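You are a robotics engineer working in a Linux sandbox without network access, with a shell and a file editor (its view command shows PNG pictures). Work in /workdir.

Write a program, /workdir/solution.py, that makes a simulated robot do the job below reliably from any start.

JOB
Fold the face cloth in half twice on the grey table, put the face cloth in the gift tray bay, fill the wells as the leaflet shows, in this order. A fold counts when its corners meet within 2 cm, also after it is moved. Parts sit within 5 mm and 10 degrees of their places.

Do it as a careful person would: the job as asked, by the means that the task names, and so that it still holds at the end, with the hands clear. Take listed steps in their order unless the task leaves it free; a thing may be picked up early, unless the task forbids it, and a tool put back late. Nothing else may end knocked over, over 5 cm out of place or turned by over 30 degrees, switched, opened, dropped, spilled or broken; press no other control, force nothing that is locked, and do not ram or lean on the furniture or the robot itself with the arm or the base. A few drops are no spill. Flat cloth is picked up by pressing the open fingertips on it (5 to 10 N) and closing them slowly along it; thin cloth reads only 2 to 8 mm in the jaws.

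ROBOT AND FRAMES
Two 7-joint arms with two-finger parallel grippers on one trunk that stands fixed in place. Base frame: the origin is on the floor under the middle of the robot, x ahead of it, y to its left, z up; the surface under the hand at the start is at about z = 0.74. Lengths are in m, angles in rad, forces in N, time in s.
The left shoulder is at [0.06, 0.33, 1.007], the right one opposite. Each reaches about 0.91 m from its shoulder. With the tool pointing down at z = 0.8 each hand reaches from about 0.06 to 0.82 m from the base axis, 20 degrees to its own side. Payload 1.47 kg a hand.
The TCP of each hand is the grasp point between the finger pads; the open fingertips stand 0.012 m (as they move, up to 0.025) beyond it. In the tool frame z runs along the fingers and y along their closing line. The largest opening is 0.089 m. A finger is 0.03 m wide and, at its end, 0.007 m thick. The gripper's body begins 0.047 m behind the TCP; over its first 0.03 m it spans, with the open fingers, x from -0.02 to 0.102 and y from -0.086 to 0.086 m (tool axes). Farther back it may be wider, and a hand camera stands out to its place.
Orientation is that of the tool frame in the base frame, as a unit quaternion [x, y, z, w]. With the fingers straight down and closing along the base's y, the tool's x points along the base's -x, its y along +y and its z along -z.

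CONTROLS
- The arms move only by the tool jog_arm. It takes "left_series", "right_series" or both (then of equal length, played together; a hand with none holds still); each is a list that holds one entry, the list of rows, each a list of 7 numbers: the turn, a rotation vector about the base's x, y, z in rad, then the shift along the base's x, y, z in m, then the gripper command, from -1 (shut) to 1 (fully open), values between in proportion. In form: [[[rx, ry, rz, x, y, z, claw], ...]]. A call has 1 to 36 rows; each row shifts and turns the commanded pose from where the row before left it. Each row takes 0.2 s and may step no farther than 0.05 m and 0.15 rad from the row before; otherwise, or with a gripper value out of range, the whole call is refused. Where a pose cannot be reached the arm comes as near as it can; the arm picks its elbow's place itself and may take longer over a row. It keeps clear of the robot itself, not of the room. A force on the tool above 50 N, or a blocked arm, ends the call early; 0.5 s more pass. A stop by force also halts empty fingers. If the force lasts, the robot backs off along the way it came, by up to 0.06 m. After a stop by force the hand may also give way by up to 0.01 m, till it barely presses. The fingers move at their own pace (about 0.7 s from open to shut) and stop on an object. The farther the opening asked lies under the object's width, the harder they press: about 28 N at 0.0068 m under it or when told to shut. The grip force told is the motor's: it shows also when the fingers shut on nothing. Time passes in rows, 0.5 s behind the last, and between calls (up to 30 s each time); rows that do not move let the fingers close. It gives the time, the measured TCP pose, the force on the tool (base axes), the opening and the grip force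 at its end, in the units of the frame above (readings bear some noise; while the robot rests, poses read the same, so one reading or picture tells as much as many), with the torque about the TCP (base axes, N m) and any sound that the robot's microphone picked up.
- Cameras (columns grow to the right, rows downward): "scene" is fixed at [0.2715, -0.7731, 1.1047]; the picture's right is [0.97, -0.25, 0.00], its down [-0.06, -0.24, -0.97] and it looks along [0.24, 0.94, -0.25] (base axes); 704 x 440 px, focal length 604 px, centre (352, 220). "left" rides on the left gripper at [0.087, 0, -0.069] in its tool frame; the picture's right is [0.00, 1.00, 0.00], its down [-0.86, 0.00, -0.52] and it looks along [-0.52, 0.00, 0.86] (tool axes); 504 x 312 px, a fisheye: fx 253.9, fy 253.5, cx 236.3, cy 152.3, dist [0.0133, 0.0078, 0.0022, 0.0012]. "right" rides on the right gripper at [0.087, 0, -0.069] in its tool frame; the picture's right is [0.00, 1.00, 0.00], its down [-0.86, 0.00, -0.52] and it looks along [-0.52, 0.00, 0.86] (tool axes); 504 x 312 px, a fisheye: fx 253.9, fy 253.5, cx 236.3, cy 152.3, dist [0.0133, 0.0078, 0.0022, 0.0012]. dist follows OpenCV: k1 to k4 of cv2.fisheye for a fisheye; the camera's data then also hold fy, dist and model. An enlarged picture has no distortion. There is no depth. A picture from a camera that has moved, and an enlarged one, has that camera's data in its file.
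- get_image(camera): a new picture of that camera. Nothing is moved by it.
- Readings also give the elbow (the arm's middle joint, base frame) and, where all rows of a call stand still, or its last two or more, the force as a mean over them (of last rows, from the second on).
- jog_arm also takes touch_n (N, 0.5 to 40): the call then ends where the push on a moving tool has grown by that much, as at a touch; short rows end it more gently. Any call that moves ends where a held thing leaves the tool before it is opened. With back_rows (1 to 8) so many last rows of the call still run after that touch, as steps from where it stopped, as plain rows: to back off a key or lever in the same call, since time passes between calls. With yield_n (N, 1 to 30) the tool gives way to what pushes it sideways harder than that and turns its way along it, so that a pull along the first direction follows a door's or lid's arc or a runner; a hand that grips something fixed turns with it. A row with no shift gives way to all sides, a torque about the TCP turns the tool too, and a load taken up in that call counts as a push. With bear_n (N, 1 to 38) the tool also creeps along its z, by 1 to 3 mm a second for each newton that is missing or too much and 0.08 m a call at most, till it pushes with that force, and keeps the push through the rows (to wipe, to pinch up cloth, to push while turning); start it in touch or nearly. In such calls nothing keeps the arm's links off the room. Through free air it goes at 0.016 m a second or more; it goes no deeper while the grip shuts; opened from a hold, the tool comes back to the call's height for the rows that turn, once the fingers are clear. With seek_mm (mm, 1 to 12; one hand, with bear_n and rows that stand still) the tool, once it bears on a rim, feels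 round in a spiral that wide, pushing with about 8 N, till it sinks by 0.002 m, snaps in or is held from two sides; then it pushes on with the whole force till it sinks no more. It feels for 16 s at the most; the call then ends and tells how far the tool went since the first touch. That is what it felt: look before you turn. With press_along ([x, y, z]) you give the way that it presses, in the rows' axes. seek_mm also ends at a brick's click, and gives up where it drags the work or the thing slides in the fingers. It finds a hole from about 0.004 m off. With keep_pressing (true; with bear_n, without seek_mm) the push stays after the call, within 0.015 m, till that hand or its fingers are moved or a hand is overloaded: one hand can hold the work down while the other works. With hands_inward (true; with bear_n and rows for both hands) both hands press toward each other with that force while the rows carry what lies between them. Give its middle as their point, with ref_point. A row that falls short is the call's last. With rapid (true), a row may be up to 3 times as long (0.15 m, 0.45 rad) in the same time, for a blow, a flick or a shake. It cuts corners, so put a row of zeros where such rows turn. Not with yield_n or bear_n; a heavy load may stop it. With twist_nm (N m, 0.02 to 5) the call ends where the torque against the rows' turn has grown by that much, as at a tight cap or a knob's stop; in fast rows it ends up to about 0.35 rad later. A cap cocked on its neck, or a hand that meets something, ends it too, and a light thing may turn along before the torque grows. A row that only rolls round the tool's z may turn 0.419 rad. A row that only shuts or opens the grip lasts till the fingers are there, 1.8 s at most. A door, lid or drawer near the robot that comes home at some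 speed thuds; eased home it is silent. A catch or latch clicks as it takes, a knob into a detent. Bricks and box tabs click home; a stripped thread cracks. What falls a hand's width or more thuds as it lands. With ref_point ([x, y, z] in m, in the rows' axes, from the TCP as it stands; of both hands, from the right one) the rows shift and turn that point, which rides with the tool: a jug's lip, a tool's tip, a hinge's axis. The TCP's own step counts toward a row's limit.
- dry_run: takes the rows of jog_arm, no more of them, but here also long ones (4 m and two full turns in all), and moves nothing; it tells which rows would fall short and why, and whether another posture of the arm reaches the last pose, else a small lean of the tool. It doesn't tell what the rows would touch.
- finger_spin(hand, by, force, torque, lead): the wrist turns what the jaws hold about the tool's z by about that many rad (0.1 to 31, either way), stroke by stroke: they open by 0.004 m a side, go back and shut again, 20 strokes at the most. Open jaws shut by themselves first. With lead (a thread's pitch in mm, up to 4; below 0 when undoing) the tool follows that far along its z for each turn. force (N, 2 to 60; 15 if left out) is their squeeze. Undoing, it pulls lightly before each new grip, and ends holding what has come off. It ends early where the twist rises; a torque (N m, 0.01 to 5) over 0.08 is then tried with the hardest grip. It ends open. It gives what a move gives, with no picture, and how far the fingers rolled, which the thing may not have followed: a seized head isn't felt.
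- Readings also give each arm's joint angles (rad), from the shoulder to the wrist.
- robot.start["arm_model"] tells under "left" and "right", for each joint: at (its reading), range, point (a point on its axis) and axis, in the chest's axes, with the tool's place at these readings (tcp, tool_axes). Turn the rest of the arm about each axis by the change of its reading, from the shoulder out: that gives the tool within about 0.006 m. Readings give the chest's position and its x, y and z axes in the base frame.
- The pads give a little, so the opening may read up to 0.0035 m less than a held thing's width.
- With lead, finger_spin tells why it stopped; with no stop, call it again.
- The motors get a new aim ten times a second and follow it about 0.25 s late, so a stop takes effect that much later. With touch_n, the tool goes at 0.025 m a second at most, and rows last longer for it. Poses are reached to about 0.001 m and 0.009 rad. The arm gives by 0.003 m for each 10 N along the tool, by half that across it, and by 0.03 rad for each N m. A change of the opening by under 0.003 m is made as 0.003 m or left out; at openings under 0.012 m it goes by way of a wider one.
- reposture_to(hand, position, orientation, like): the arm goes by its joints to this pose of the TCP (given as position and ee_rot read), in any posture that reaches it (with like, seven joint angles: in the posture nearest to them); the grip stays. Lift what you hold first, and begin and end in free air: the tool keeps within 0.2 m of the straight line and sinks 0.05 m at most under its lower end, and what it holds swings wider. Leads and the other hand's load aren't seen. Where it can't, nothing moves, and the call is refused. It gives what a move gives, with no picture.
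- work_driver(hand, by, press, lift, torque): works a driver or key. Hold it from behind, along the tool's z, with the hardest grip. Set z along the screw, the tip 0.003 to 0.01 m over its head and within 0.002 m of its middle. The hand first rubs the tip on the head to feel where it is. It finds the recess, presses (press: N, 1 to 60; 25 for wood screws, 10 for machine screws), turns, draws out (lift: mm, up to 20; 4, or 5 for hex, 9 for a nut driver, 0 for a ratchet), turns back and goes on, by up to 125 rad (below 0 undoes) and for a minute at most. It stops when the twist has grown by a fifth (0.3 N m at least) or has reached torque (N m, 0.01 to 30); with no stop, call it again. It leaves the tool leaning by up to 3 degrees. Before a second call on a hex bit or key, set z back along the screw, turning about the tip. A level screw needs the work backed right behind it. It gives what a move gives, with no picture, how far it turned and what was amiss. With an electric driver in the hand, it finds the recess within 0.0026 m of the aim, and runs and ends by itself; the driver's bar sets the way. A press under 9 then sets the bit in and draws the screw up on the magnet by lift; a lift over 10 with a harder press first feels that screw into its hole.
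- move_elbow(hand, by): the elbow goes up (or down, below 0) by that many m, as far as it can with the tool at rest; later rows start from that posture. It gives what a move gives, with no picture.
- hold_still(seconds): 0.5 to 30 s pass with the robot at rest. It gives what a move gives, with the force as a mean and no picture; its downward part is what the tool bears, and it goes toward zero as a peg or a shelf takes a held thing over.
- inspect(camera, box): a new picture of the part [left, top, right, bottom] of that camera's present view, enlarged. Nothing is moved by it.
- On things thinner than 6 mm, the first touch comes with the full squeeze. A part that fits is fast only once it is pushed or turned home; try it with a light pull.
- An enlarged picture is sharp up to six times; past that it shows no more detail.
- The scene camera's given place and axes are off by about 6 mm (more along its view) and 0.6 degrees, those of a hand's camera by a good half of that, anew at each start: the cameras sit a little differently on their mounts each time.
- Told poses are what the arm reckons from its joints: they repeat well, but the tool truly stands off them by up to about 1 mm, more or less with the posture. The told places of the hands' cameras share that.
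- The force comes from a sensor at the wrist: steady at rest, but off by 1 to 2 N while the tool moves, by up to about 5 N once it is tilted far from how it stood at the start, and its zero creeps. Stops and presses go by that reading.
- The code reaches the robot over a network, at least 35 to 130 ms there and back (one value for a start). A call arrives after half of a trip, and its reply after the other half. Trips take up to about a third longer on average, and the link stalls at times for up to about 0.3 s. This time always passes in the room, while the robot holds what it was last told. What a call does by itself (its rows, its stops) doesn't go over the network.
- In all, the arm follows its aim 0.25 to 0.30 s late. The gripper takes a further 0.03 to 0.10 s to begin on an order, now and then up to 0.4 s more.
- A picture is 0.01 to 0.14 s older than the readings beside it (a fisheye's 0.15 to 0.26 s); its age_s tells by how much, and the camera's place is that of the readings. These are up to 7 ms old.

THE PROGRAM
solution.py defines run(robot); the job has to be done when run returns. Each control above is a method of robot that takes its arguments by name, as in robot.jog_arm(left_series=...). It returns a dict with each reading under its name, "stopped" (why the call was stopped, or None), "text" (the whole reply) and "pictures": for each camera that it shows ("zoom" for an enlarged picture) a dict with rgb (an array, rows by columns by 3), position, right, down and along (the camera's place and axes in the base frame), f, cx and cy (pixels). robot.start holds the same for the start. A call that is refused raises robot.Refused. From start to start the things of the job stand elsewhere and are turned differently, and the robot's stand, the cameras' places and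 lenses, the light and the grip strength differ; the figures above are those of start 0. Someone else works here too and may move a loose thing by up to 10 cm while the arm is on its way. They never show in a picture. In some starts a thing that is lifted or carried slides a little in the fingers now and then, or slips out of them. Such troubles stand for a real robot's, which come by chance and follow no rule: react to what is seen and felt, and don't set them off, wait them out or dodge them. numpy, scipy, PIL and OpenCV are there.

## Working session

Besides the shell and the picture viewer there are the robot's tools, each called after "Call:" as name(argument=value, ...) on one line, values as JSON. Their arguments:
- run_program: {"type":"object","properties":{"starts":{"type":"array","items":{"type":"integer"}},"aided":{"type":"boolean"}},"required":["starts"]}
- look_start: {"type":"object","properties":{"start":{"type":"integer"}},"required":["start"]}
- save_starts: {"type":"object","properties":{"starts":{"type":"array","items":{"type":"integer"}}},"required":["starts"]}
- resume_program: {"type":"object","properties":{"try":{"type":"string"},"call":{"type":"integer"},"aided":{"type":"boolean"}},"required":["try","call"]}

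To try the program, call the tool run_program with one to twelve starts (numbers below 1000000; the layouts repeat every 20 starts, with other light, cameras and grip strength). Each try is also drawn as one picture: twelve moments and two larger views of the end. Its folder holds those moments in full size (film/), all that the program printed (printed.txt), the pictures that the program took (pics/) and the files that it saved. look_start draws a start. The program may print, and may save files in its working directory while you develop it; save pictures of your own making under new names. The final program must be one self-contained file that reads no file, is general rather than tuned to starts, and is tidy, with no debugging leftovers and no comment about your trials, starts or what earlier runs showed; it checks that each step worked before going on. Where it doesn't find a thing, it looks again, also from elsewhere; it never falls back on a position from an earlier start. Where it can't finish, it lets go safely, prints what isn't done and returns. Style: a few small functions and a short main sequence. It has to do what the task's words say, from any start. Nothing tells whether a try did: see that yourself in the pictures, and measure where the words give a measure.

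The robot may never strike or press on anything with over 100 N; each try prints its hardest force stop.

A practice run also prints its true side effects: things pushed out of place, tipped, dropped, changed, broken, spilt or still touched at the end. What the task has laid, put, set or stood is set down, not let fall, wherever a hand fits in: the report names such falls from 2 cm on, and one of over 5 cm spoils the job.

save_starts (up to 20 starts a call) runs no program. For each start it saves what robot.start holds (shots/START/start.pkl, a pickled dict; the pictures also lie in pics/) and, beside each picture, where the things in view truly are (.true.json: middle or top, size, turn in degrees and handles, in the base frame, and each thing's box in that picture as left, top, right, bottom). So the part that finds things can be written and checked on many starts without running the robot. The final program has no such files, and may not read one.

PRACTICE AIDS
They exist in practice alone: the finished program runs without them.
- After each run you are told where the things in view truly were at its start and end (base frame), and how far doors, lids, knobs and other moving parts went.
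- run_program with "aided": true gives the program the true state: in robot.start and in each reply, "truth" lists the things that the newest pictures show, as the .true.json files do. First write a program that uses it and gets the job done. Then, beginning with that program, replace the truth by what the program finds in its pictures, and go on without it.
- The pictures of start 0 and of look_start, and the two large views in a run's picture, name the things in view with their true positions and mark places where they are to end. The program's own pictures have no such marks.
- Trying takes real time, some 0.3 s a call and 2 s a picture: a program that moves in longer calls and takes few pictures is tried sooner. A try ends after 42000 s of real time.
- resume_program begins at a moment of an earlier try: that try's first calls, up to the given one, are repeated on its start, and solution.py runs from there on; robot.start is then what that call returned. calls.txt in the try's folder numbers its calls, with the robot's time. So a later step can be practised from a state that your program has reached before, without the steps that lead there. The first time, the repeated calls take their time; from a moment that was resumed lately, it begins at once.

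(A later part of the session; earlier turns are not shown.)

Call:
run_program(starts=[114,106,109,101,103,104,105,108,110,111,116,117], aided=true)

```text
start 114: the program ran to its end; ended at 892 s after 665 calls; force stops 0; side effects: none; picture: runs/023_start114/film.png
truly, at the start (base frame, m): face cloth middle [0.553, 0.189, 0.772], its own corners [[0.578, 0.255, 0.743], [0.504, 0.194, 0.743], [0.539, 0.093, 0.743], [0.658, 0.201, 0.747]], 25% lying open; grey table top [0.709, 0.161, 0.74], turned -90.0 degrees; gift tray bay top [0.626, -0.059, 0.744], turned -90.0 degrees; yellow guest soap middle [0.476, -0.069, 0.752], turned 111.0 degrees; orange guest soap middle [0.39, -0.091, 0.752], turned 90.0 degrees; red guest soap middle [0.445, 0.015, 0.752], turned -143.0 degrees; purple guest soap middle [0.483, -0.287, 0.752], turned 118.0 degrees; blue guest soap middle [0.391, -0.21, 0.752], turned -103.0 degrees; green guest soap middle [0.451, -0.157, 0.752], turned 92.0 degrees; bath oil vial middle [0.366, -0.035, 0.774], turned -174.0 degrees; bath oil vial middle [0.407, -0.265, 0.774], turned -51.0 degrees; lip balm stick middle [0.393, 0.009, 0.772], turned 87.0 degrees; lip balm stick middle [0.466, -0.233, 0.772], turned -18.0 degrees; gift tray middle [0.626, -0.137, 0.752], turned -90.0 degrees; yellow soap strip middle [0.599, -0.386, 0.747], turned -1.0 degrees; purple soap strip middle [0.599, -0.43, 0.747], turned 0.0 degrees
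truly, at the end (base frame, m): face cloth middle [0.553, 0.189, 0.772], its own corners [[0.578, 0.255, 0.743], [0.504, 0.194, 0.743], [0.539, 0.093, 0.743], [0.658, 0.201, 0.747]], 25% lying open; grey table top [0.709, 0.161, 0.74], turned -90.0 degrees; gift tray bay top [0.627, -0.06, 0.744], turned -89.0 degrees; yellow guest soap middle [0.486, -0.122, 0.752], turned 114.0 degrees; orange guest soap middle [0.628, -0.182, 0.756], turned 111.0 degrees; red guest soap middle [0.568, -0.182, 0.756], turned -142.0 degrees; purple guest soap middle [0.688, -0.236, 0.756], turned 171.0 degrees; blue guest soap middle [0.629, -0.238, 0.756], turned -71.0 degrees; green guest soap middle [0.57, -0.238, 0.756], turned 53.0 degrees; bath oil vial middle [0.488, -0.287, 0.774], turned 165.0 degrees; bath oil vial middle [0.705, -0.287, 0.778], turned -50.0 degrees; lip balm stick middle [0.589, -0.285, 0.776], turned 88.0 degrees; lip balm stick middle [0.626, -0.286, 0.776], turned -17.0 degrees; purple soap strip middle [0.599, -0.43, 0.747], turned 0.0 degrees; green soap strip middle [0.599, -0.473, 0.747], turned 1.0 degrees; yellow soap strip middle [0.607, -0.392, 0.747], turned 7.0 degrees
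cloth_into_bay: it found no way there; nothing moved
cloth_into_bay: it found no way there; nothing moved
Not done: the face cloth does not lie folded in the bay.
tidy_up: it found no way there; nothing moved
tidy_up: it found no way there; nothing moved
tidy_up: it found no way there; nothing moved
tidy_up: it found no way there; nothing moved
tidy_up: it found no way there; nothing moved
tidy_up: it found no way there; nothing moved
tidy_up: it found no way there; nothing moved
tidy_up: it found no way there; nothing moved
tidy_up: it found no way there; nothing moved
tidy_up: it found no way there; nothing moved
tidy_up: it found no way there; nothing moved
tidy_up: it found no way there; nothing moved
tidy_up: it found no way there; nothing moved
tidy_up: it found no way there; nothing moved
tidy_up: it found no way there; nothing moved
tidy_up: it found no way there; nothing moved
tidy_up: it found no way there; nothing moved
tidy_up: it found no way there; nothing moved
tidy_up: it found no way there; nothing moved
tidy_up: it found no way there; nothing moved
Not done: a well lacks its part (yellow).
Not done: a well lacks its part (vial).
Not done: a well lacks its part (balm).

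start 106: the program ran to its end; ended at 430 s after 269 calls; force stops 0; side effects: none; picture: runs/023_start106/film.png
truly, at the start (base frame, m): face cloth middle [0.66, 0.334, 0.76], its own corners [[0.676, 0.407, 0.743], [0.604, 0.344, 0.743], [0.636, 0.193, 0.743], [0.762, 0.394, 0.744]], 36% lying open; grey table top [0.809, 0.311, 0.74], turned -90.0 degrees; gift tray bay top [0.726, 0.091, 0.744], turned -90.0 degrees; yellow guest soap middle [0.476, 0.134, 0.752], turned 97.0 degrees; orange guest soap middle [0.54, 0.046, 0.752], turned -81.0 degrees; red guest soap middle [0.571, 0.127, 0.752], turned -24.0 degrees; purple guest soap middle [0.586, -0.137, 0.752], turned -163.0 degrees; blue guest soap middle [0.459, -0.03, 0.752], turned 6.0 degrees; green guest soap middle [0.557, -0.02, 0.752], turned -103.0 degrees; bath oil vial middle [0.53, -0.085, 0.774], turned 2.0 degrees; bath oil vial middle [0.457, -0.141, 0.774], turned 156.0 degrees; lip balm stick middle [0.555, 0.197, 0.772], turned 36.0 degrees; lip balm stick middle [0.511, -0.165, 0.772], turned -50.0 degrees; lip balm stick middle [0.462, 0.083, 0.772], turned -50.0 degrees
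truly, at the end (base frame, m): face cloth middle [0.728, 0.084, 0.757], its own corners [[0.791, 0.148, 0.748], [0.793, 0.144, 0.767], [0.791, 0.157, 0.762], [0.784, 0.156, 0.754]], 26% lying open; grey table top [0.809, 0.311, 0.74], turned -90.0 degrees; gift tray bay top [0.727, 0.091, 0.744], turned -90.0 degrees; yellow guest soap middle [0.789, -0.031, 0.756], turned 35.0 degrees; orange guest soap middle [0.726, -0.031, 0.756], turned -62.0 degrees; red guest soap middle [0.668, -0.031, 0.756], turned -24.0 degrees; purple guest soap middle [0.789, -0.087, 0.756], turned -150.0 degrees; blue guest soap middle [0.728, -0.087, 0.756], turned 6.0 degrees; green guest soap middle [0.668, -0.086, 0.756], turned -123.0 degrees; bath oil vial middle [0.801, -0.135, 0.778], turned 3.0 degrees; bath oil vial middle [0.762, -0.135, 0.778], turned 156.0 degrees; lip balm stick middle [0.652, -0.135, 0.776], turned 36.0 degrees; lip balm stick middle [0.724, -0.135, 0.776], turned -49.0 degrees; lip balm stick middle [0.688, -0.135, 0.776], turned -50.0 degrees; blue soap strip middle [0.699, -0.41, 0.747], turned 0.0 degrees; red soap strip middle [0.699, -0.453, 0.747], turned 1.0 degrees

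start 109: the program ran to its end; ended at 375 s after 229 calls; force stops 0; side effects: none; picture: runs/023_start109/film.png
truly, at the start (base frame, m): face cloth middle [0.56, 0.284, 0.76], its own corners [[0.576, 0.357, 0.743], [0.504, 0.294, 0.743], [0.536, 0.143, 0.743], [0.662, 0.344, 0.744]], 36% lying open; grey table top [0.709, 0.261, 0.74], turned -90.0 degrees; gift tray bay top [0.626, 0.041, 0.744], turned -90.0 degrees; yellow guest soap middle [0.485, 0.047, 0.752], turned 71.0 degrees; orange guest soap middle [0.379, -0.011, 0.752], turned -50.0 degrees; red guest soap middle [0.346, 0.123, 0.752], turned 153.0 degrees; purple guest soap middle [0.48, -0.149, 0.752], turned -2.0 degrees; blue guest soap middle [0.412, -0.16, 0.752], turned 104.0 degrees; green guest soap middle [0.423, -0.085, 0.752], turned -86.0 degrees; bath oil vial middle [0.419, 0.132, 0.774], turned 90.0 degrees; bath oil vial middle [0.351, -0.117, 0.774], turned -85.0 degrees; lip balm stick middle [0.486, 0.152, 0.772], turned -148.0 degrees; lip balm stick middle [0.472, 0.104, 0.772], turned -137.0 degrees; lip balm stick middle [0.478, -0.075, 0.772], turned 31.0 degrees; yellow soap strip middle [0.599, -0.286, 0.747], turned -1.0 degrees; purple soap strip middle [0.599, -0.33, 0.747], turned 0.0 degrees
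truly, at the end (base frame, m): face cloth middle [0.632, 0.036, 0.756], its own corners [[0.693, 0.101, 0.75], [0.691, 0.095, 0.767], [0.693, 0.109, 0.763], [0.69, 0.107, 0.756]], 26% lying open; grey table top [0.709, 0.261, 0.74], turned -90.0 degrees; gift tray bay top [0.626, 0.04, 0.744], turned -90.0 degrees; yellow guest soap middle [0.685, -0.083, 0.756], turned 100.0 degrees; orange guest soap middle [0.627, -0.082, 0.756], turned -50.0 degrees; red guest soap middle [0.566, -0.082, 0.756], turned 153.0 degrees; purple guest soap middle [0.687, -0.137, 0.756], turned 28.0 degrees; blue guest soap middle [0.628, -0.138, 0.756], turned 103.0 degrees; green guest soap middle [0.567, -0.138, 0.756], turned -86.0 degrees; bath oil vial middle [0.661, -0.187, 0.778], turned 130.0 degrees; bath oil vial middle [0.702, -0.187, 0.778], turned -85.0 degrees; lip balm stick middle [0.588, -0.188, 0.776], turned -148.0 degrees; lip balm stick middle [0.551, -0.187, 0.776], turned -137.0 degrees; lip balm stick middle [0.624, -0.187, 0.776], turned 31.0 degrees; orange soap strip middle [0.599, -0.417, 0.747], turned -1.0 degrees; blue soap strip middle [0.599, -0.46, 0.747], turned 0.0 degrees

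start 101: the program ran to its end; ended at 1135 s after 755 calls; force stops 0; side effects: none; picture: runs/023_start101/film.png
truly, at the start (base frame, m): face cloth middle [0.66, 0.234, 0.76], its own corners [[0.676, 0.307, 0.743], [0.604, 0.244, 0.743], [0.636, 0.093, 0.743], [0.762, 0.294, 0.744]], 36% lying open; grey table top [0.809, 0.211, 0.74], turned -90.0 degrees; gift tray bay top [0.726, -0.009, 0.744], turned -90.0 degrees; yellow guest soap middle [0.579, 0.034, 0.752], turned 156.0 degrees; orange guest soap middle [0.525, -0.276, 0.752], turned 79.0 degrees; red guest soap middle [0.568, 0.101, 0.752], turned -31.0 degrees; purple guest soap middle [0.497, 0.105, 0.752], turned -23.0 degrees; blue guest soap middle [0.516, -0.14, 0.752], turned 87.0 degrees; green guest soap middle [0.54, -0.044, 0.752], turned -143.0 degrees; bath oil vial middle [0.569, -0.222, 0.774], turned 165.0 degrees; bath oil vial middle [0.47, -0.245, 0.774], turned 148.0 degrees; lip balm stick middle [0.568, -0.128, 0.772], turned 81.0 degrees; lip balm stick middle [0.463, -0.183, 0.772], turned -126.0 degrees; lip balm stick middle [0.463, -0.071, 0.772], turned 82.0 degrees; yellow soap strip middle [0.699, -0.336, 0.747], turned -1.0 degrees; purple soap strip middle [0.699, -0.379, 0.747], turned 0.0 degrees
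truly, at the end (base frame, m): face cloth middle [0.66, 0.234, 0.76], its own corners [[0.676, 0.307, 0.743], [0.604, 0.244, 0.743], [0.636, 0.093, 0.743], [0.762, 0.294, 0.744]], 36% lying open; grey table top [0.809, 0.211, 0.74], turned -90.0 degrees; gift tray bay top [0.727, -0.009, 0.744], turned -90.0 degrees; yellow guest soap middle [0.787, -0.132, 0.756], turned 155.0 degrees; orange guest soap middle [0.728, -0.132, 0.756], turned -161.0 degrees; red guest soap middle [0.666, -0.131, 0.756], turned 9.0 degrees; purple guest soap middle [0.788, -0.187, 0.756], turned -38.0 degrees; blue guest soap middle [0.728, -0.186, 0.756], turned 87.0 degrees; green guest soap middle [0.668, -0.186, 0.756], turned -143.0 degrees; bath oil vial middle [0.761, -0.235, 0.778], turned -54.0 degrees; bath oil vial middle [0.802, -0.237, 0.778], turned -151.0 degrees; lip balm stick middle [0.725, -0.237, 0.776], turned 81.0 degrees; lip balm stick middle [0.707, -0.236, 0.786], turned -140.0 degrees; lip balm stick middle [0.688, -0.236, 0.776], turned 81.0 degrees; yellow soap strip middle [0.705, -0.349, 0.747], turned 8.0 degrees; purple soap strip middle [0.699, -0.379, 0.747], turned 0.0 degrees
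tidy_up: it found no way there; nothing moved
tidy_up: it found no way there; nothing moved

start 103: the program ran to its end; ended at 689 s after 437 calls; force stops 0; side effects: none; picture: runs/023_start103/film.png
truly, at the start (base frame, m): face cloth middle [0.61, 0.384, 0.76], its own corners [[0.626, 0.457, 0.743], [0.554, 0.394, 0.743], [0.586, 0.243, 0.743], [0.712, 0.444, 0.744]], 36% lying open; grey table top [0.759, 0.361, 0.74], turned -90.0 degrees; gift tray bay top [0.676, 0.141, 0.744], turned -90.0 degrees; yellow guest soap middle [0.463, 0.241, 0.752], turned -67.0 degrees; orange guest soap middle [0.444, -0.084, 0.752], turned -134.0 degrees; red guest soap middle [0.509, 0.168, 0.752], turned 169.0 degrees; purple guest soap middle [0.524, 0.06, 0.752], turned 170.0 degrees; blue guest soap middle [0.428, 0.052, 0.752], turned -47.0 degrees; green guest soap middle [0.528, 0.244, 0.752], turned -91.0 degrees; bath oil vial middle [0.411, 0.139, 0.774], turned 178.0 degrees; bath oil vial middle [0.436, -0.019, 0.774], turned 98.0 degrees; lip balm stick middle [0.4, 0.233, 0.772], turned -170.0 degrees; lip balm stick middle [0.442, 0.181, 0.772], turned -96.0 degrees; lip balm stick middle [0.479, -0.017, 0.772], turned 16.0 degrees; yellow soap strip middle [0.649, -0.186, 0.747], turned -1.0 degrees; gift tray middle [0.676, 0.063, 0.752], turned -90.0 degrees
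truly, at the end (base frame, m): face cloth middle [0.61, 0.384, 0.76], its own corners [[0.626, 0.457, 0.743], [0.554, 0.394, 0.743], [0.586, 0.243, 0.743], [0.712, 0.444, 0.744]], 36% lying open; grey table top [0.759, 0.361, 0.74], turned -90.0 degrees; gift tray bay top [0.677, 0.141, 0.744], turned -90.0 degrees; yellow guest soap middle [0.737, 0.019, 0.756], turned -32.0 degrees; orange guest soap middle [0.678, 0.019, 0.756], turned -13.0 degrees; red guest soap middle [0.618, 0.019, 0.756], turned 170.0 degrees; purple guest soap middle [0.738, -0.035, 0.756], turned 171.0 degrees; blue guest soap middle [0.677, -0.036, 0.756], turned -16.0 degrees; green guest soap middle [0.618, -0.036, 0.756], turned -131.0 degrees; bath oil vial middle [0.712, -0.086, 0.778], turned 168.0 degrees; bath oil vial middle [0.753, -0.086, 0.778], turned 98.0 degrees; lip balm stick middle [0.639, -0.085, 0.776], turned -170.0 degrees; lip balm stick middle [0.673, -0.085, 0.776], turned -96.0 degrees; lip balm stick middle [0.602, -0.086, 0.776], turned 91.0 degrees; yellow soap strip middle [0.651, -0.19, 0.747], turned 3.0 degrees; purple soap strip middle [0.784, -0.191, 0.747], turned -1.0 degrees
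tidy_up: it found no way there; nothing moved

start 104: the program ran to its end; ended at 1264 s after 934 calls; force stops 0; side effects: none; picture: runs/023_start104/film.png
truly, at the start (base frame, m): face cloth middle [0.51, 0.184, 0.76], its own corners [[0.526, 0.257, 0.743], [0.454, 0.194, 0.743], [0.486, 0.043, 0.743], [0.612, 0.244, 0.744]], 36% lying open; grey table top [0.659, 0.161, 0.74], turned -90.0 degrees; gift tray bay top [0.576, -0.059, 0.744], turned -90.0 degrees; yellow guest soap middle [0.304, 0.12, 0.752], turned 173.0 degrees; orange guest soap middle [0.34, -0.091, 0.752], turned 80.0 degrees; red guest soap middle [0.394, -0.003, 0.752], turned 126.0 degrees; purple guest soap middle [0.425, -0.269, 0.752], turned 109.0 degrees; blue guest soap middle [0.35, -0.251, 0.752], turned -59.0 degrees; green guest soap middle [0.406, -0.13, 0.752], turned -99.0 degrees; bath oil vial middle [0.4, -0.071, 0.774], turned -99.0 degrees; bath oil vial middle [0.326, -0.311, 0.774], turned 28.0 degrees; lip balm stick middle [0.397, -0.183, 0.772], turned 25.0 degrees; lip balm stick middle [0.355, -0.148, 0.772], turned -122.0 degrees; lip balm stick middle [0.45, -0.201, 0.772], turned -94.0 degrees; yellow soap strip middle [0.549, -0.386, 0.747], turned -1.0 degrees; purple soap strip middle [0.549, -0.43, 0.747], turned 0.0 degrees
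truly, at the end (base frame, m): face cloth middle [0.51, 0.184, 0.76], its own corners [[0.526, 0.257, 0.743], [0.454, 0.194, 0.743], [0.486, 0.043, 0.743], [0.612, 0.244, 0.744]], 36% lying open; grey table top [0.659, 0.161, 0.74], turned -90.0 degrees; gift tray bay top [0.586, -0.068, 0.744], turned -85.0 degrees; yellow guest soap middle [0.342, 0.11, 0.752], turned -178.0 degrees; orange guest soap middle [0.597, -0.19, 0.756], turned 115.0 degrees; red guest soap middle [0.537, -0.195, 0.756], turned 160.0 degrees; purple guest soap middle [0.596, -0.297, 0.767], turned 106.0 degrees; blue guest soap middle [0.603, -0.243, 0.758], turned 141.0 degrees; green guest soap middle [0.355, 0.109, 0.777], turned -43.0 degrees; bath oil vial middle [0.438, -0.118, 0.752], turned -161.0 degrees; bath oil vial middle [0.679, -0.287, 0.778], turned 33.0 degrees; lip balm stick middle [0.565, -0.297, 0.776], turned 32.0 degrees; lip balm stick middle [0.426, -0.225, 0.749], turned -98.0 degrees; lip balm stick middle [0.625, -0.275, 0.763], turned -101.0 degrees; yellow soap strip middle [0.549, -0.386, 0.747], turned -1.0 degrees; purple soap strip middle [0.684, -0.391, 0.747], turned -1.0 degrees
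tidy_up: it found no way there; nothing moved
tidy_up: it found no way there; nothing moved
tidy_up: it found no way there; nothing moved
tidy_up: it found no way there; nothing moved
tidy_up: it found no way there; nothing moved
tidy_up: it found no way there; nothing moved
tidy_up: it found no way there; nothing moved
tidy_up: it found no way there; nothing moved
tidy_up: it found no way there; nothing moved
tidy_up: it found no way there; nothing moved
tidy_up: it found no way there; nothing moved
tidy_up: it found no way there; nothing moved
tidy_up: it found no way there; nothing moved
tidy_up: it found no way there; nothing moved
tidy_up: it found no way there; nothing moved
tidy_up: it found no way there; nothing moved
tidy_up: it found no way there; nothing moved
tidy_up: it found no way there; nothing moved
tidy_up: it found no way there; nothing moved
tidy_up: it found no way there; nothing moved
tidy_up: it found no way there; nothing moved
tidy_up: it found no way there; nothing moved
tidy_up: it found no way there; nothing moved
tidy_up: it found no way there; nothing moved
tidy_up: it found no way there; nothing moved
tidy_up: it found no way there; nothing moved
tidy_up: it found no way there; nothing moved
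tidy_up: it found no way there; nothing moved
tidy_up: it found no way there; nothing moved
tidy_up: it found no way there; nothing moved
tidy_up: it found no way there; nothing moved
tidy_up: it found no way there; nothing moved

start 105: the program ran to its end; ended at 10779 s after 7253 calls; force stops 0; side effects: none; picture: runs/023_start105/film.png
truly, at the start (base frame, m): face cloth middle [0.66, 0.334, 0.76], its own corners [[0.676, 0.407, 0.743], [0.604, 0.344, 0.743], [0.636, 0.192, 0.743], [0.762, 0.394, 0.744]], 36% lying open; grey table top [0.809, 0.311, 0.74], turned -90.0 degrees; gift tray bay top [0.726, 0.09, 0.744], turned -90.0 degrees; yellow guest soap middle [0.449, 0.199, 0.752], turned -61.0 degrees; orange guest soap middle [0.483, 0.058, 0.752], turned 109.0 degrees; red guest soap middle [0.527, 0.186, 0.752], turned 51.0 degrees; purple guest soap middle [0.5, -0.134, 0.752], turned 105.0 degrees; blue guest soap middle [0.58, 0.029, 0.752], turned -26.0 degrees; green guest soap middle [0.569, -0.048, 0.752], turned -19.0 degrees; bath oil vial middle [0.53, 0.118, 0.774], turned -94.0 degrees; bath oil vial middle [0.505, -0.079, 0.774], turned -17.0 degrees; lip balm stick middle [0.487, 0.116, 0.772], turned -113.0 degrees; lip balm stick middle [0.557, -0.124, 0.772], turned 95.0 degrees; lip balm stick middle [0.505, -0.008, 0.772], turned 20.0 degrees; yellow soap strip middle [0.699, -0.236, 0.747], turned -1.0 degrees; purple soap strip middle [0.699, -0.28, 0.747], turned 0.0 degrees
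truly, at the end (base frame, m): face cloth middle [0.66, 0.334, 0.76], its own corners [[0.676, 0.407, 0.743], [0.604, 0.344, 0.743], [0.634, 0.193, 0.743], [0.762, 0.394, 0.744]], 36% lying open; grey table top [0.809, 0.311, 0.74], turned -90.0 degrees; gift tray bay top [0.736, 0.076, 0.744], turned -105.0 degrees; yellow guest soap middle [0.555, -0.033, 0.752], turned 13.0 degrees; orange guest soap middle [0.526, -0.075, 0.752], turned -54.0 degrees; red guest soap middle [0.516, 0.018, 0.752], turned 141.0 degrees; purple guest soap middle [0.495, -0.142, 0.752], turned 106.0 degrees; blue guest soap middle [0.689, -0.095, 0.756], turned -39.0 degrees; green guest soap middle [0.633, -0.079, 0.756], turned 2.0 degrees; bath oil vial middle [0.53, 0.118, 0.774], turned -94.0 degrees; bath oil vial middle [0.495, -0.068, 0.774], turned -21.0 degrees; lip balm stick middle [0.487, 0.116, 0.772], turned -113.0 degrees; lip balm stick middle [0.571, 0.029, 0.772], turned 125.0 degrees; lip balm stick middle [0.57, -0.07, 0.749], turned -22.0 degrees; yellow soap strip middle [0.699, -0.236, 0.747], turned -1.0 degrees; purple soap strip middle [0.699, -0.28, 0.747], turned 0.0 degrees
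tidy_up: it found no way there; nothing moved
tidy_up: it found no way there; nothing moved
tidy_up: it found no way there; nothing moved
tidy_up: it found no way there; nothing moved
tidy_up: it found no way there; nothing moved
tidy_up: it found no way there; nothing moved
tidy_up: it found no way there; nothing moved
tidy_up: it found no way there; nothing moved

start 108: the program ran to its end; ended at 1234 s after 817 calls; force stops 0; side effects: none; picture: runs/023_start108/film.png
truly, at the start (base frame, m): face cloth middle [0.61, 0.234, 0.76], its own corners [[0.626, 0.307, 0.743], [0.554, 0.244, 0.743], [0.586, 0.093, 0.743], [0.712, 0.294, 0.744]], 36% lying open; grey table top [0.759, 0.211, 0.74], turned -90.0 degrees; gift tray bay top [0.676, -0.009, 0.744], turned -90.0 degrees; yellow guest soap middle [0.492, 0.019, 0.752], turned 163.0 degrees; orange guest soap middle [0.412, -0.001, 0.752], turned 79.0 degrees; red guest soap middle [0.521, 0.103, 0.752], turned 167.0 degrees; purple guest soap middle [0.441, -0.249, 0.752], turned -121.0 degrees; blue guest soap middle [0.433, -0.171, 0.752], turned -123.0 degrees; green guest soap middle [0.484, -0.107, 0.752], turned 81.0 degrees; bath oil vial middle [0.405, 0.172, 0.774], turned -11.0 degrees; bath oil vial middle [0.512, -0.037, 0.774], turned -44.0 degrees; lip balm stick middle [0.521, -0.229, 0.772], turned -156.0 degrees; lip balm stick middle [0.533, -0.104, 0.772], turned 28.0 degrees; lip balm stick middle [0.427, -0.096, 0.772], turned 53.0 degrees; yellow soap strip middle [0.649, -0.336, 0.747], turned -1.0 degrees; purple soap strip middle [0.649, -0.379, 0.747], turned 0.0 degrees
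truly, at the end (base frame, m): face cloth middle [0.61, 0.234, 0.76], its own corners [[0.626, 0.307, 0.743], [0.554, 0.244, 0.743], [0.586, 0.093, 0.743], [0.712, 0.294, 0.744]], 36% lying open; grey table top [0.759, 0.211, 0.74], turned -90.0 degrees; gift tray bay top [0.676, -0.009, 0.744], turned -90.0 degrees; yellow guest soap middle [0.736, -0.132, 0.756], turned -177.0 degrees; orange guest soap middle [0.676, -0.132, 0.756], turned 80.0 degrees; red guest soap middle [0.501, -0.224, 0.752], turned -86.0 degrees; purple guest soap middle [0.736, -0.188, 0.756], turned -119.0 degrees; blue guest soap middle [0.677, -0.187, 0.756], turned -92.0 degrees; green guest soap middle [0.617, -0.187, 0.756], turned 72.0 degrees; bath oil vial middle [0.405, 0.172, 0.774], turned -11.0 degrees; bath oil vial middle [0.751, -0.237, 0.778], turned 109.0 degrees; lip balm stick middle [0.528, -0.232, 0.772], turned -155.0 degrees; lip balm stick middle [0.671, -0.236, 0.776], turned 28.0 degrees; lip balm stick middle [0.636, -0.237, 0.776], turned 52.0 degrees; yellow soap strip middle [0.65, -0.337, 0.747], turned 1.0 degrees; purple soap strip middle [0.649, -0.379, 0.747], turned 0.0 degrees
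tidy_up: it found no way there; nothing moved
tidy_up: it found no way there; nothing moved
tidy_up: it found no way there; nothing moved
tidy_up: it found no way there; nothing moved
tidy_up: it found no way there; nothing moved
tidy_up: it found no way there; nothing moved
tidy_up: it found no way there; nothing moved
tidy_up: it found no way there; nothing moved
tidy_up: it found no way there; nothing moved
tidy_up: it found no way there; nothing moved
tidy_up: it found no way there; nothing moved
tidy_up: it found no way there; nothing moved
tidy_up: it found no way there; nothing moved
tidy_up: it found no way there; nothing moved
tidy_up: it found no way there; nothing moved
tidy_up: it found no way there; nothing moved
tidy_up: it found no way there; nothing moved
tidy_up: it found no way there; nothing moved

start 110: the program ran to its end; ended at 1261 s after 903 calls; force stops 0; side effects: none; picture: runs/023_start110/film.png
truly, at the start (base frame, m): face cloth middle [0.51, 0.234, 0.76], its own corners [[0.526, 0.307, 0.743], [0.454, 0.244, 0.743], [0.486, 0.093, 0.743], [0.612, 0.294, 0.744]], 36% lying open; grey table top [0.659, 0.211, 0.74], turned -90.0 degrees; gift tray bay top [0.576, -0.009, 0.744], turned -90.0 degrees; yellow guest soap middle [0.422, 0.025, 0.752], turned 76.0 degrees; orange guest soap middle [0.343, 0.006, 0.752], turned -145.0 degrees; red guest soap middle [0.357, 0.084, 0.752], turned 97.0 degrees; purple guest soap middle [0.422, -0.217, 0.752], turned -167.0 degrees; blue guest soap middle [0.359, -0.186, 0.752], turned 91.0 degrees; green guest soap middle [0.365, -0.107, 0.752], turned 85.0 degrees; bath oil vial middle [0.442, 0.105, 0.774], turned 73.0 degrees; bath oil vial middle [0.405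, -0.052, 0.774], turned -52.0 degrees; lip balm stick middle [0.307, 0.151, 0.772], turned 24.0 degrees; lip balm stick middle [0.305, -0.262, 0.772], turned 177.0 degrees; lip balm stick middle [0.303, -0.137, 0.772], turned -89.0 degrees; yellow soap strip middle [0.549, -0.336, 0.747], turned -1.0 degrees; gift tray middle [0.576, -0.087, 0.752], turned -90.0 degrees
truly, at the end (base frame, m): face cloth middle [0.51, 0.234, 0.76], its own corners [[0.526, 0.307, 0.743], [0.454, 0.244, 0.743], [0.486, 0.093, 0.743], [0.612, 0.294, 0.744]], 36% lying open; grey table top [0.659, 0.211, 0.74], turned -90.0 degrees; gift tray bay top [0.582, -0.013, 0.744], turned -88.0 degrees; yellow guest soap middle [0.396, -0.09, 0.752], turned 19.0 degrees; orange guest soap middle [0.587, -0.135, 0.756], turned -143.0 degrees; red guest soap middle [0.527, -0.137, 0.756], turned 100.0 degrees; purple guest soap middle [0.656, -0.186, 0.763], turned -87.0 degrees; blue guest soap middle [0.59, -0.19, 0.756], turned 100.0 degrees; green guest soap middle [0.53, -0.192, 0.756], turned 87.0 degrees; bath oil vial middle [0.357, 0.036, 0.774], turned 52.0 degrees; bath oil vial middle [0.665, -0.236, 0.778], turned -40.0 degrees; lip balm stick middle [0.432, -0.235, 0.772], turned 25.0 degrees; lip balm stick middle [0.59, -0.228, 0.776], turned -172.0 degrees; lip balm stick middle [0.572, -0.25, 0.765], turned -60.0 degrees; yellow soap strip middle [0.549, -0.336, 0.747], turned -1.0 degrees; purple soap strip middle [0.684, -0.341, 0.747], turned -1.0 degrees
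tidy_up: it found no way there; nothing moved
tidy_up: it found no way there; nothing moved
tidy_up: it found no way there; nothing moved
tidy_up: it found no way there; nothing moved
tidy_up: it found no way there; nothing moved
tidy_up: it found no way there; nothing moved
tidy_up: it found no way there; nothing moved
tidy_up: it found no way there; nothing moved
tidy_up: it found no way there; nothing moved
tidy_up: a hand was stopped on its way: stopped in row 7 (right hand): the arm was blocked; the commanded pose is now the measured one
tidy_up: it found no way there; nothing moved
tidy_up: it found no way there; nothing moved
tidy_up: it found no way there; nothing moved
tidy_up: it found no way there; nothing moved
tidy_up: it found no way there; nothing moved
tidy_up: it found no way there; nothing moved
tidy_up: it found no way there; nothing moved
tidy_up: it found no way there; nothing moved
tidy_up: it found no way there; nothing moved
tidy_up: it found no way there; nothing moved
tidy_up: it found no way there; nothing moved
tidy_up: it found no way there; nothing moved
tidy_up: it found no way there; nothing moved
tidy_up: it found no way there; nothing moved
tidy_up: it found no way there; nothing moved
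tidy_up: it found no way there; nothing moved
tidy_up: it found no way there; nothing moved
tidy_up: it found no way there; nothing moved
tidy_up: it found no way there; nothing moved
tidy_up: it found no way there; nothing moved
tidy_up: it found no way there; nothing moved

start 111: the program ran to its end; ended at 1178 s after 883 calls; force stops 0; side effects: gt balm0 on the floor; picture: runs/023_start111/film.png
truly, at the start (base frame, m): face cloth middle [0.56, 0.234, 0.76], its own corners [[0.576, 0.307, 0.743], [0.504, 0.244, 0.743], [0.536, 0.093, 0.743], [0.662, 0.294, 0.744]], 36% lying open; grey table top [0.709, 0.211, 0.74], turned -90.0 degrees; gift tray bay top [0.626, -0.009, 0.744], turned -90.0 degrees; yellow guest soap middle [0.476, -0.032, 0.752], turned 1.0 degrees; orange guest soap middle [0.385, 0.022, 0.752], turned 155.0 degrees; red guest soap middle [0.362, 0.19, 0.752], turned -159.0 degrees; purple guest soap middle [0.472, 0.07, 0.752], turned 50.0 degrees; blue guest soap middle [0.411, -0.241, 0.752], turned -146.0 degrees; green guest soap middle [0.41, -0.069, 0.752], turned -4.0 degrees; bath oil vial middle [0.474, -0.231, 0.774], turned -50.0 degrees; bath oil vial middle [0.38, -0.131, 0.774], turned 3.0 degrees; lip balm stick middle [0.484, -0.185, 0.772], turned 3.0 degrees; lip balm stick middle [0.369, -0.178, 0.772], turned 106.0 degrees; lip balm stick middle [0.411, -0.175, 0.772], turned 35.0 degrees; gift tray middle [0.626, -0.087, 0.752], turned -90.0 degrees; yellow soap strip middle [0.599, -0.336, 0.747], turned -1.0 degrees
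truly, at the end (base frame, m): face cloth middle [0.56, 0.234, 0.76], its own corners [[0.576, 0.307, 0.743], [0.504, 0.244, 0.743], [0.536, 0.093, 0.743], [0.662, 0.294, 0.744]], 36% lying open; grey table top [0.709, 0.211, 0.74], turned -90.0 degrees; gift tray bay top [0.627, -0.009, 0.744], turned -90.0 degrees; yellow guest soap middle [0.687, -0.131, 0.756], turned 45.0 degrees; orange guest soap middle [0.627, -0.131, 0.756], turned 155.0 degrees; red guest soap middle [0.566, -0.131, 0.756], turned 1.0 degrees; purple guest soap middle [0.688, -0.186, 0.756], turned 50.0 degrees; blue guest soap middle [0.627, -0.187, 0.756], turned -106.0 degrees; green guest soap middle [0.568, -0.187, 0.756], turned -13.0 degrees; bath oil vial middle [0.687, -0.333, 0.752], turned -72.0 degrees; bath oil vial middle [0.702, -0.235, 0.778], turned -37.0 degrees; lip balm stick middle [0.237, 0.113, 0.009], turned -169.0 degrees; lip balm stick middle [0.624, -0.236, 0.776], turned 106.0 degrees; lip balm stick middle [0.5, -0.295, 0.749], turned 23.0 degrees; yellow soap strip middle [0.599, -0.336, 0.747], turned -1.0 degrees; purple soap strip middle [0.599, -0.38, 0.747], turned 0.0 degrees
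tidy_up: it found no way there; nothing moved
tidy_up: it found no way there; nothing moved
tidy_up: it found no way there; nothing moved
tidy_up: it found no way there; nothing moved
tidy_up: it found no way there; nothing moved
tidy_up: it found no way there; nothing moved
tidy_up: it found no way there; nothing moved
tidy_up: it found no way there; nothing moved
tidy_up: it found no way there; nothing moved
tidy_up: it found no way there; nothing moved
tidy_up: it found no way there; nothing moved
tidy_up: it found no way there; nothing moved
tidy_up: it found no way there; nothing moved
tidy_up: it found no way there; nothing moved
tidy_up: it found no way there; nothing moved
tidy_up: it found no way there; nothing moved
tidy_up: it found no way there; nothing moved

start 116: the program ran to its end; ended at 956 s after 641 calls; force stops 0; side effects: gt oil1 on the floor; picture: runs/023_start116/film.png
truly, at the start (base frame, m): face cloth middle [0.51, 0.334, 0.76], its own corners [[0.526, 0.407, 0.743], [0.454, 0.344, 0.743], [0.486, 0.192, 0.743], [0.612, 0.394, 0.744]], 36% lying open; grey table top [0.659, 0.311, 0.74], turned -90.0 degrees; gift tray bay top [0.576, 0.09, 0.744], turned -90.0 degrees; yellow guest soap middle [0.423, 0.161, 0.752], turned -26.0 degrees; orange guest soap middle [0.419, 0.073, 0.752], turned 154.0 degrees; red guest soap middle [0.346, 0.123, 0.752], turned 100.0 degrees; purple guest soap middle [0.43, -0.136, 0.752], turned 94.0 degrees; blue guest soap middle [0.327, -0.055, 0.752], turned -40.0 degrees; green guest soap middle [0.329, -0.129, 0.752], turned -83.0 degrees; bath oil vial middle [0.3, 0.176, 0.774], turned -124.0 degrees; bath oil vial middle [0.441, -0.059, 0.774], turned -50.0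 degrees; lip balm stick middle [0.385, -0.019, 0.772], turned 168.0 degrees; lip balm stick middle [0.363, 0.037, 0.772], turned -24.0 degrees; lip balm stick middle [0.313, 0.002, 0.772], turned -119.0 degrees; yellow soap strip middle [0.549, -0.236, 0.747], turned -1.0 degrees; gift tray middle [0.576, 0.013, 0.752], turned -90.0 degrees
truly, at the end (base frame, m): face cloth middle [0.51, 0.334, 0.76], its own corners [[0.526, 0.407, 0.743], [0.454, 0.344, 0.743], [0.486, 0.192, 0.743], [0.612, 0.394, 0.744]], 36% lying open; grey table top [0.659, 0.311, 0.74], turned -90.0 degrees; gift tray bay top [0.576, 0.09, 0.744], turned -90.0 degrees; yellow guest soap middle [0.634, -0.032, 0.756], turned -26.0 degrees; orange guest soap middle [0.576, -0.031, 0.756], turned -23.0 degrees; red guest soap middle [0.514, -0.032, 0.756], turned 100.0 degrees; purple guest soap middle [0.637, -0.087, 0.756], turned -13.0 degrees; blue guest soap middle [0.577, -0.087, 0.756], turned -100.0 degrees; green guest soap middle [0.517, -0.088, 0.756], turned -83.0 degrees; bath oil vial middle [0.651, -0.135, 0.778], turned -122.0 degrees; bath oil vial middle [0.215, -0.711, 0.013], turned 13.0 degrees; lip balm stick middle [0.441, -0.121, 0.749], turned 92.0 degrees; lip balm stick middle [0.572, -0.137, 0.776], turned -24.0 degrees; lip balm stick middle [0.535, -0.136, 0.776], turned -119.0 degrees; yellow soap strip middle [0.556, -0.241, 0.747], turned 4.0 degrees; purple soap strip middle [0.684, -0.241, 0.747], turned -1.0 degrees
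tidy_up: it found no way there; nothing moved
tidy_up: it found no way there; nothing moved
tidy_up: it found no way there; nothing moved
tidy_up: it found no way there; nothing moved
tidy_up: it found no way there; nothing moved
tidy_up: it found no way there; nothing moved
tidy_up: it found no way there; nothing moved
tidy_up: it found no way there; nothing moved
tidy_up: it found no way there; nothing moved
tidy_up: it found no way there; nothing moved
tidy_up: it found no way there; nothing moved
tidy_up: it found no way there; nothing moved

start 117: the program ran to its end; ended at 1281 s after 878 calls; force stops 0; side effects: none; picture: runs/023_start117/film.png
truly, at the start (base frame, m): face cloth middle [0.56, 0.284, 0.76], its own corners [[0.576, 0.357, 0.743], [0.504, 0.294, 0.743], [0.536, 0.143, 0.743], [0.662, 0.344, 0.744]], 36% lying open; grey table top [0.709, 0.261, 0.74], turned -90.0 degrees; gift tray bay top [0.626, 0.041, 0.744], turned -90.0 degrees; yellow guest soap middle [0.457, 0.049, 0.752], turned -14.0 degrees; orange guest soap middle [0.399, -0.017, 0.752], turned 73.0 degrees; red guest soap middle [0.456, 0.125, 0.752], turned -89.0 degrees; purple guest soap middle [0.479, -0.157, 0.752], turned 81.0 degrees; blue guest soap middle [0.414, -0.154, 0.752], turned -7.0 degrees; green guest soap middle [0.462, -0.073, 0.752], turned 99.0 degrees; bath oil vial middle [0.359, 0.206, 0.774], turned 57.0 degrees; bath oil vial middle [0.461, -0.006, 0.774], turned -83.0 degrees; lip balm stick middle [0.347, 0.019, 0.772], turned -81.0 degrees; lip balm stick middle [0.387, -0.072, 0.772], turned -65.0 degrees; lip balm stick middle [0.401, 0.093, 0.772], turned 159.0 degrees; yellow soap strip middle [0.599,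 -0.286, 0.747], turned -1.0 degrees; purple soap strip middle [0.599, -0.33, 0.747], turned 0.0 degrees
truly, at the end (base frame, m): face cloth middle [0.56, 0.284, 0.76], its own corners [[0.576, 0.357, 0.743], [0.504, 0.294, 0.743], [0.536, 0.143, 0.743], [0.662, 0.344, 0.744]], 36% lying open; grey table top [0.709, 0.261, 0.74], turned -90.0 degrees; gift tray bay top [0.625, 0.041, 0.744], turned -90.0 degrees; yellow guest soap middle [0.684, -0.081, 0.756], turned 36.0 degrees; orange guest soap middle [0.624, -0.081, 0.756], turned 72.0 degrees; red guest soap middle [0.564, -0.08, 0.756], turned 96.0 degrees; purple guest soap middle [0.685, -0.136, 0.756], turned -145.0 degrees; blue guest soap middle [0.625, -0.136, 0.756], turned -10.0 degrees; green guest soap middle [0.564, -0.135, 0.756], turned 139.0 degrees; bath oil vial middle [0.699, -0.185, 0.778], turned 61.0 degrees; bath oil vial middle [0.414, -0.171, 0.753], turned -10.0 degrees; lip balm stick middle [0.62, -0.186, 0.776], turned -80.0 degrees; lip balm stick middle [0.341, -0.071, 0.749], turned -98.0 degrees; lip balm stick middle [0.438, -0.039, 0.772], turned 154.0 degrees; yellow soap strip middle [0.599, -0.286, 0.747], turned -1.0 degrees; purple soap strip middle [0.599, -0.33, 0.747], turned 0.0 degrees
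tidy_up: it found no way there; nothing moved
tidy_up: it found no way there; nothing moved
tidy_up: it found no way there; nothing moved
tidy_up: it found no way there; nothing moved
tidy_up: it found no way there; nothing moved
tidy_up: it found no way there; nothing moved
tidy_up: it found no way there; nothing moved
tidy_up: it found no way there; nothing moved
tidy_up: it found no way there; nothing moved
tidy_up: it found no way there; nothing moved
tidy_up: it found no way there; nothing moved
tidy_up: it found no way there; nothing moved
tidy_up: it found no way there; nothing moved
tidy_up: it found no way there; nothing moved
tidy_up: it found no way there; nothing moved
tidy_up: it found no way there; nothing moved
tidy_up: it found no way there; nothing moved
tidy_up: it found no way there; nothing moved
tidy_up: it found no way there; nothing moved
tidy_up: it found no way there; nothing moved
```

```bash
cd /workdir
for s in 114 103 ; do echo == $s; grep -v " fill .* True" runs/023_start$s/log.txt | cut -c1-200 | head -42; done
```

```text
== 114
   pic 23 F0 R1 169 153 a60 -131,94,3 -205,33,3 -170,-68,3 -51,40,7 open 0.25 top 80
   !! 31 right hand out of reach, approached as far as the arm can: row 6 (row 6: the arm would meet the robot's body; short by 0.01 m and 0.035 rad)
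REPOSTURE 32 right
   pic 37 F0 R1 172 153 a63 -131,94,3 -205,33,3 -170,-68,3 -51,40,7 open 0.25 top 80
   !! 45 right hand out of reach, approached as far as the arm can: row 6 (row 6: the arm would meet the robot's body; short by 0.01 m and 0.035 rad)
REPOSTURE 46 right
71-79 t=115 fill yellow False
   !! 94 right hand out of reach, approached as far as the arm can: row 7 (row 7: the arm would meet the robot's body; short by 0.039 m and 0.279 rad)
REPOSTURE 95 right
98-98 t=140 fill yellow False
   !! 113 right hand out of reach, approached as far as the arm can: row 6 (row 6: the arm would meet the robot's body; short by 0.008 m and 0.052 rad)
REPOSTURE 114 right
117-117 t=165 fill yellow False
   !! 132 right hand out of reach, approached as far as the arm can: row 7 (row 7: the arm would meet the robot's body; short by 0.029 m and 0.209 rad)
REPOSTURE 133 right
136-136 t=192 fill yellow False
   !! 151 right hand out of reach, approached as far as the arm can: row 7 (row 7: the arm would meet the robot's body; short by 0.031 m and 0.227 rad)
REPOSTURE 152 right
155-155 t=218 fill yellow False
   !! 170 right hand out of reach, approached as far as the arm can: row 7 (row 7: the arm would meet the robot's body; short by 0.038 m and 0.279 rad)
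REPOSTURE 171 right
174-181 t=250 fill green False
   !! 196 right hand out of reach, approached as far as the arm can: row 7 (row 7: the arm would meet the robot's body; short by 0.038 m and 0.279 rad)
REPOSTURE 197 right
200-207 t=284 fill green False
   !! 222 right hand out of reach, approached as far as the arm can: row 7 (row 7: the arm would meet the robot's body; short by 0.03 m and 0.227 rad)
REPOSTURE 223 right
226-233 t=317 fill green False
   !! 248 right hand out of reach, approached as far as the arm can: row 7 (row 7: the arm would meet the robot's body; short by 0.031 m and 0.227 rad)
REPOSTURE 249 right
252-259 t=350 fill green False
279-279 t=375 fit_stray 0.37 yellow at [ 483 -127   17] tilt 15 head -163 | true tilt 0 yaw 114 err [-3 -5  5]
273-279 t=375 stand_up yellow False
   !! 282 right hand out of reach, approached as far as the arm can: row 5 (row 5: joint 4 at its end (1 is at the shoulder); short by 0.006 m and 0.035 rad)
REPOSTURE 283 right
288-288 t=390 fit_stray 0.71 green at [ 452 -157   13] tilt 1 head -50 | true tilt 0 yaw 92 err [1 0 1]
288-290 t=394 settled green at [ 452 -157   12] tilt 0 head 0 | true tilt 0 yaw 92 err [1 0 0]
279-290 t=394 stand_up green True
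   !! 291 right hand out of reach, approached as far as the arm can: row 4 (row 4: joint 7 at its end (1 is at the shoulder); short by 0.023 m and 0.192 rad)
REPOSTURE 292 right
   !! 315 right hand out of reach, approached as far as the arm can: row 16 (row 16: the arm is stretched; short by 0.004 m and 0.0 rad)
   !! 318 right hand out of reach, approached as far as the arm can: row 3 (row 3: joint 6 at its end (1 is at the shoulder); short by 0.019 m and 0.0 rad)
== 103
   !! 1 left hand out of reach, approached as far as the arm can: row 6 (row 6: the arm would meet the robot's body; short by 0.006 m and 0.14 rad)
REPOSTURE 2 left
REPOSTURE 5 right
   pic 29 F0 R1 223 156 a89 -133,96,3 -205,33,3 -173,-118,3 -47,83,4 open 0.36 top 57
DROP 49 10 [ 0.6158 -0.0541  0.7737]
41-50 t=78 fill orange False
70-70 t=103 fit_stray 0.57 orange at [596 -66  31] tilt 18 head 15 | true tilt 21 yaw -152 err [ 2  0 -1]
70-70 t=103 settled None
70-74 t=112 take [-0.0007  0.      0.0209] w40.8 [-60.  -0.]
70-77 t=121 move_aside [ 0.5404 -0.0693]
83-83 t=129 fit_stray 0.74 orange at [537 -68  13] tilt 1 head 40 | true tilt 0 yaw -14 err [0 0 1]
83-85 t=132 settled orange at [537 -68  12] tilt 0 head 0 | true tilt 0 yaw -14 err [0 0 0]
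64-85 t=132 stand_up orange True
50-85 t=132 tidy_up filled 1 missing []
   !! 86 right hand out of reach, approached as far as the arm can: row 4 (row 4: joint 7 at its end (1 is at the shoulder); short by 0.04 m and 0.087 rad)
REPOSTURE 87 right
DROP 107 20 [0.7366 0.0186 0.7781]
99-108 t=172 fill yellow False
128-128 t=196 fit_stray 0.61 yellow at [715  35  24] tilt 176 head 154 | true tilt 0 yaw -104 err [ 1  1 -2]
128-128 t=196 settled None
128-132 t=204 take [-0.0039 -0.      0.0237] w38.1 [20. 13.]
128-135 t=212 move_aside [ 0.5247 -0.07  ]
141-141 t=220 fit_stray 0.59 yellow at [525 -70  13] tilt 2 head 169 | true tilt 0 yaw -43 err [ 1 -1  1]
   !! 142 right hand out of reach, approached as far as the arm can: row 5 (row 5: joint 1, 5 at its end (1 is at the shoulder); short by 0.014 m and 0.122 rad)
REPOSTURE 143 right
141-146 t=229 settled yellow at [525 -70  12] tilt 0 head 0 | true tilt 0 yaw -43 err [ 1 -1  0]
122-146 t=229 stand_up yellow True
108-146 t=229 tidy_up filled 2 missing []
DROP 198 8 [ 0.5645 -0.1023  0.7731]
190-199 t=312 fill vial False
219-219 t=336 fit_stray 0.39 vial at [ 524 -100   36] tilt 15 head -136 | true tilt 0 yaw 98 err [ 1 -2  2]
   !! 220 right hand out of reach, approached as far as the arm can: row 5 (row 5: joint 1, 5 at its end (1 is at the shoulder); short by 0.019 m and 0.14 rad)
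REPOSTURE 221 right
228-228 t=352 fit_stray 0.00 None
234-234 t=361 fit_stray 0.46 vial at [524 -98  36] tilt 5 head 162 | true tilt 0 yaw 98 err [1 0 2]
240-240 t=371 fit_stray 0.45 vial at [524 -98  37] tilt 1 head 140 | true tilt 0 yaw 98 err [1 0 3]
   !! 241 right hand out of reach, approached as far as the arm can: row 5 (row 5: joint 1, 5 at its end (1 is at the shoulder); short by 0.003 m and 0.035 rad)
REPOSTURE 242 right
240-245 t=380 settled vial at [524 -98  34] tilt 0 head 0 | true tilt 0 yaw 98 err [1 0 0]
213-245 t=380 stand_up vial True
199-245 t=380 tidy_up filled 6 missing []
DROP 275 3 [ 0.5202 -0.0452  0.7457]
```

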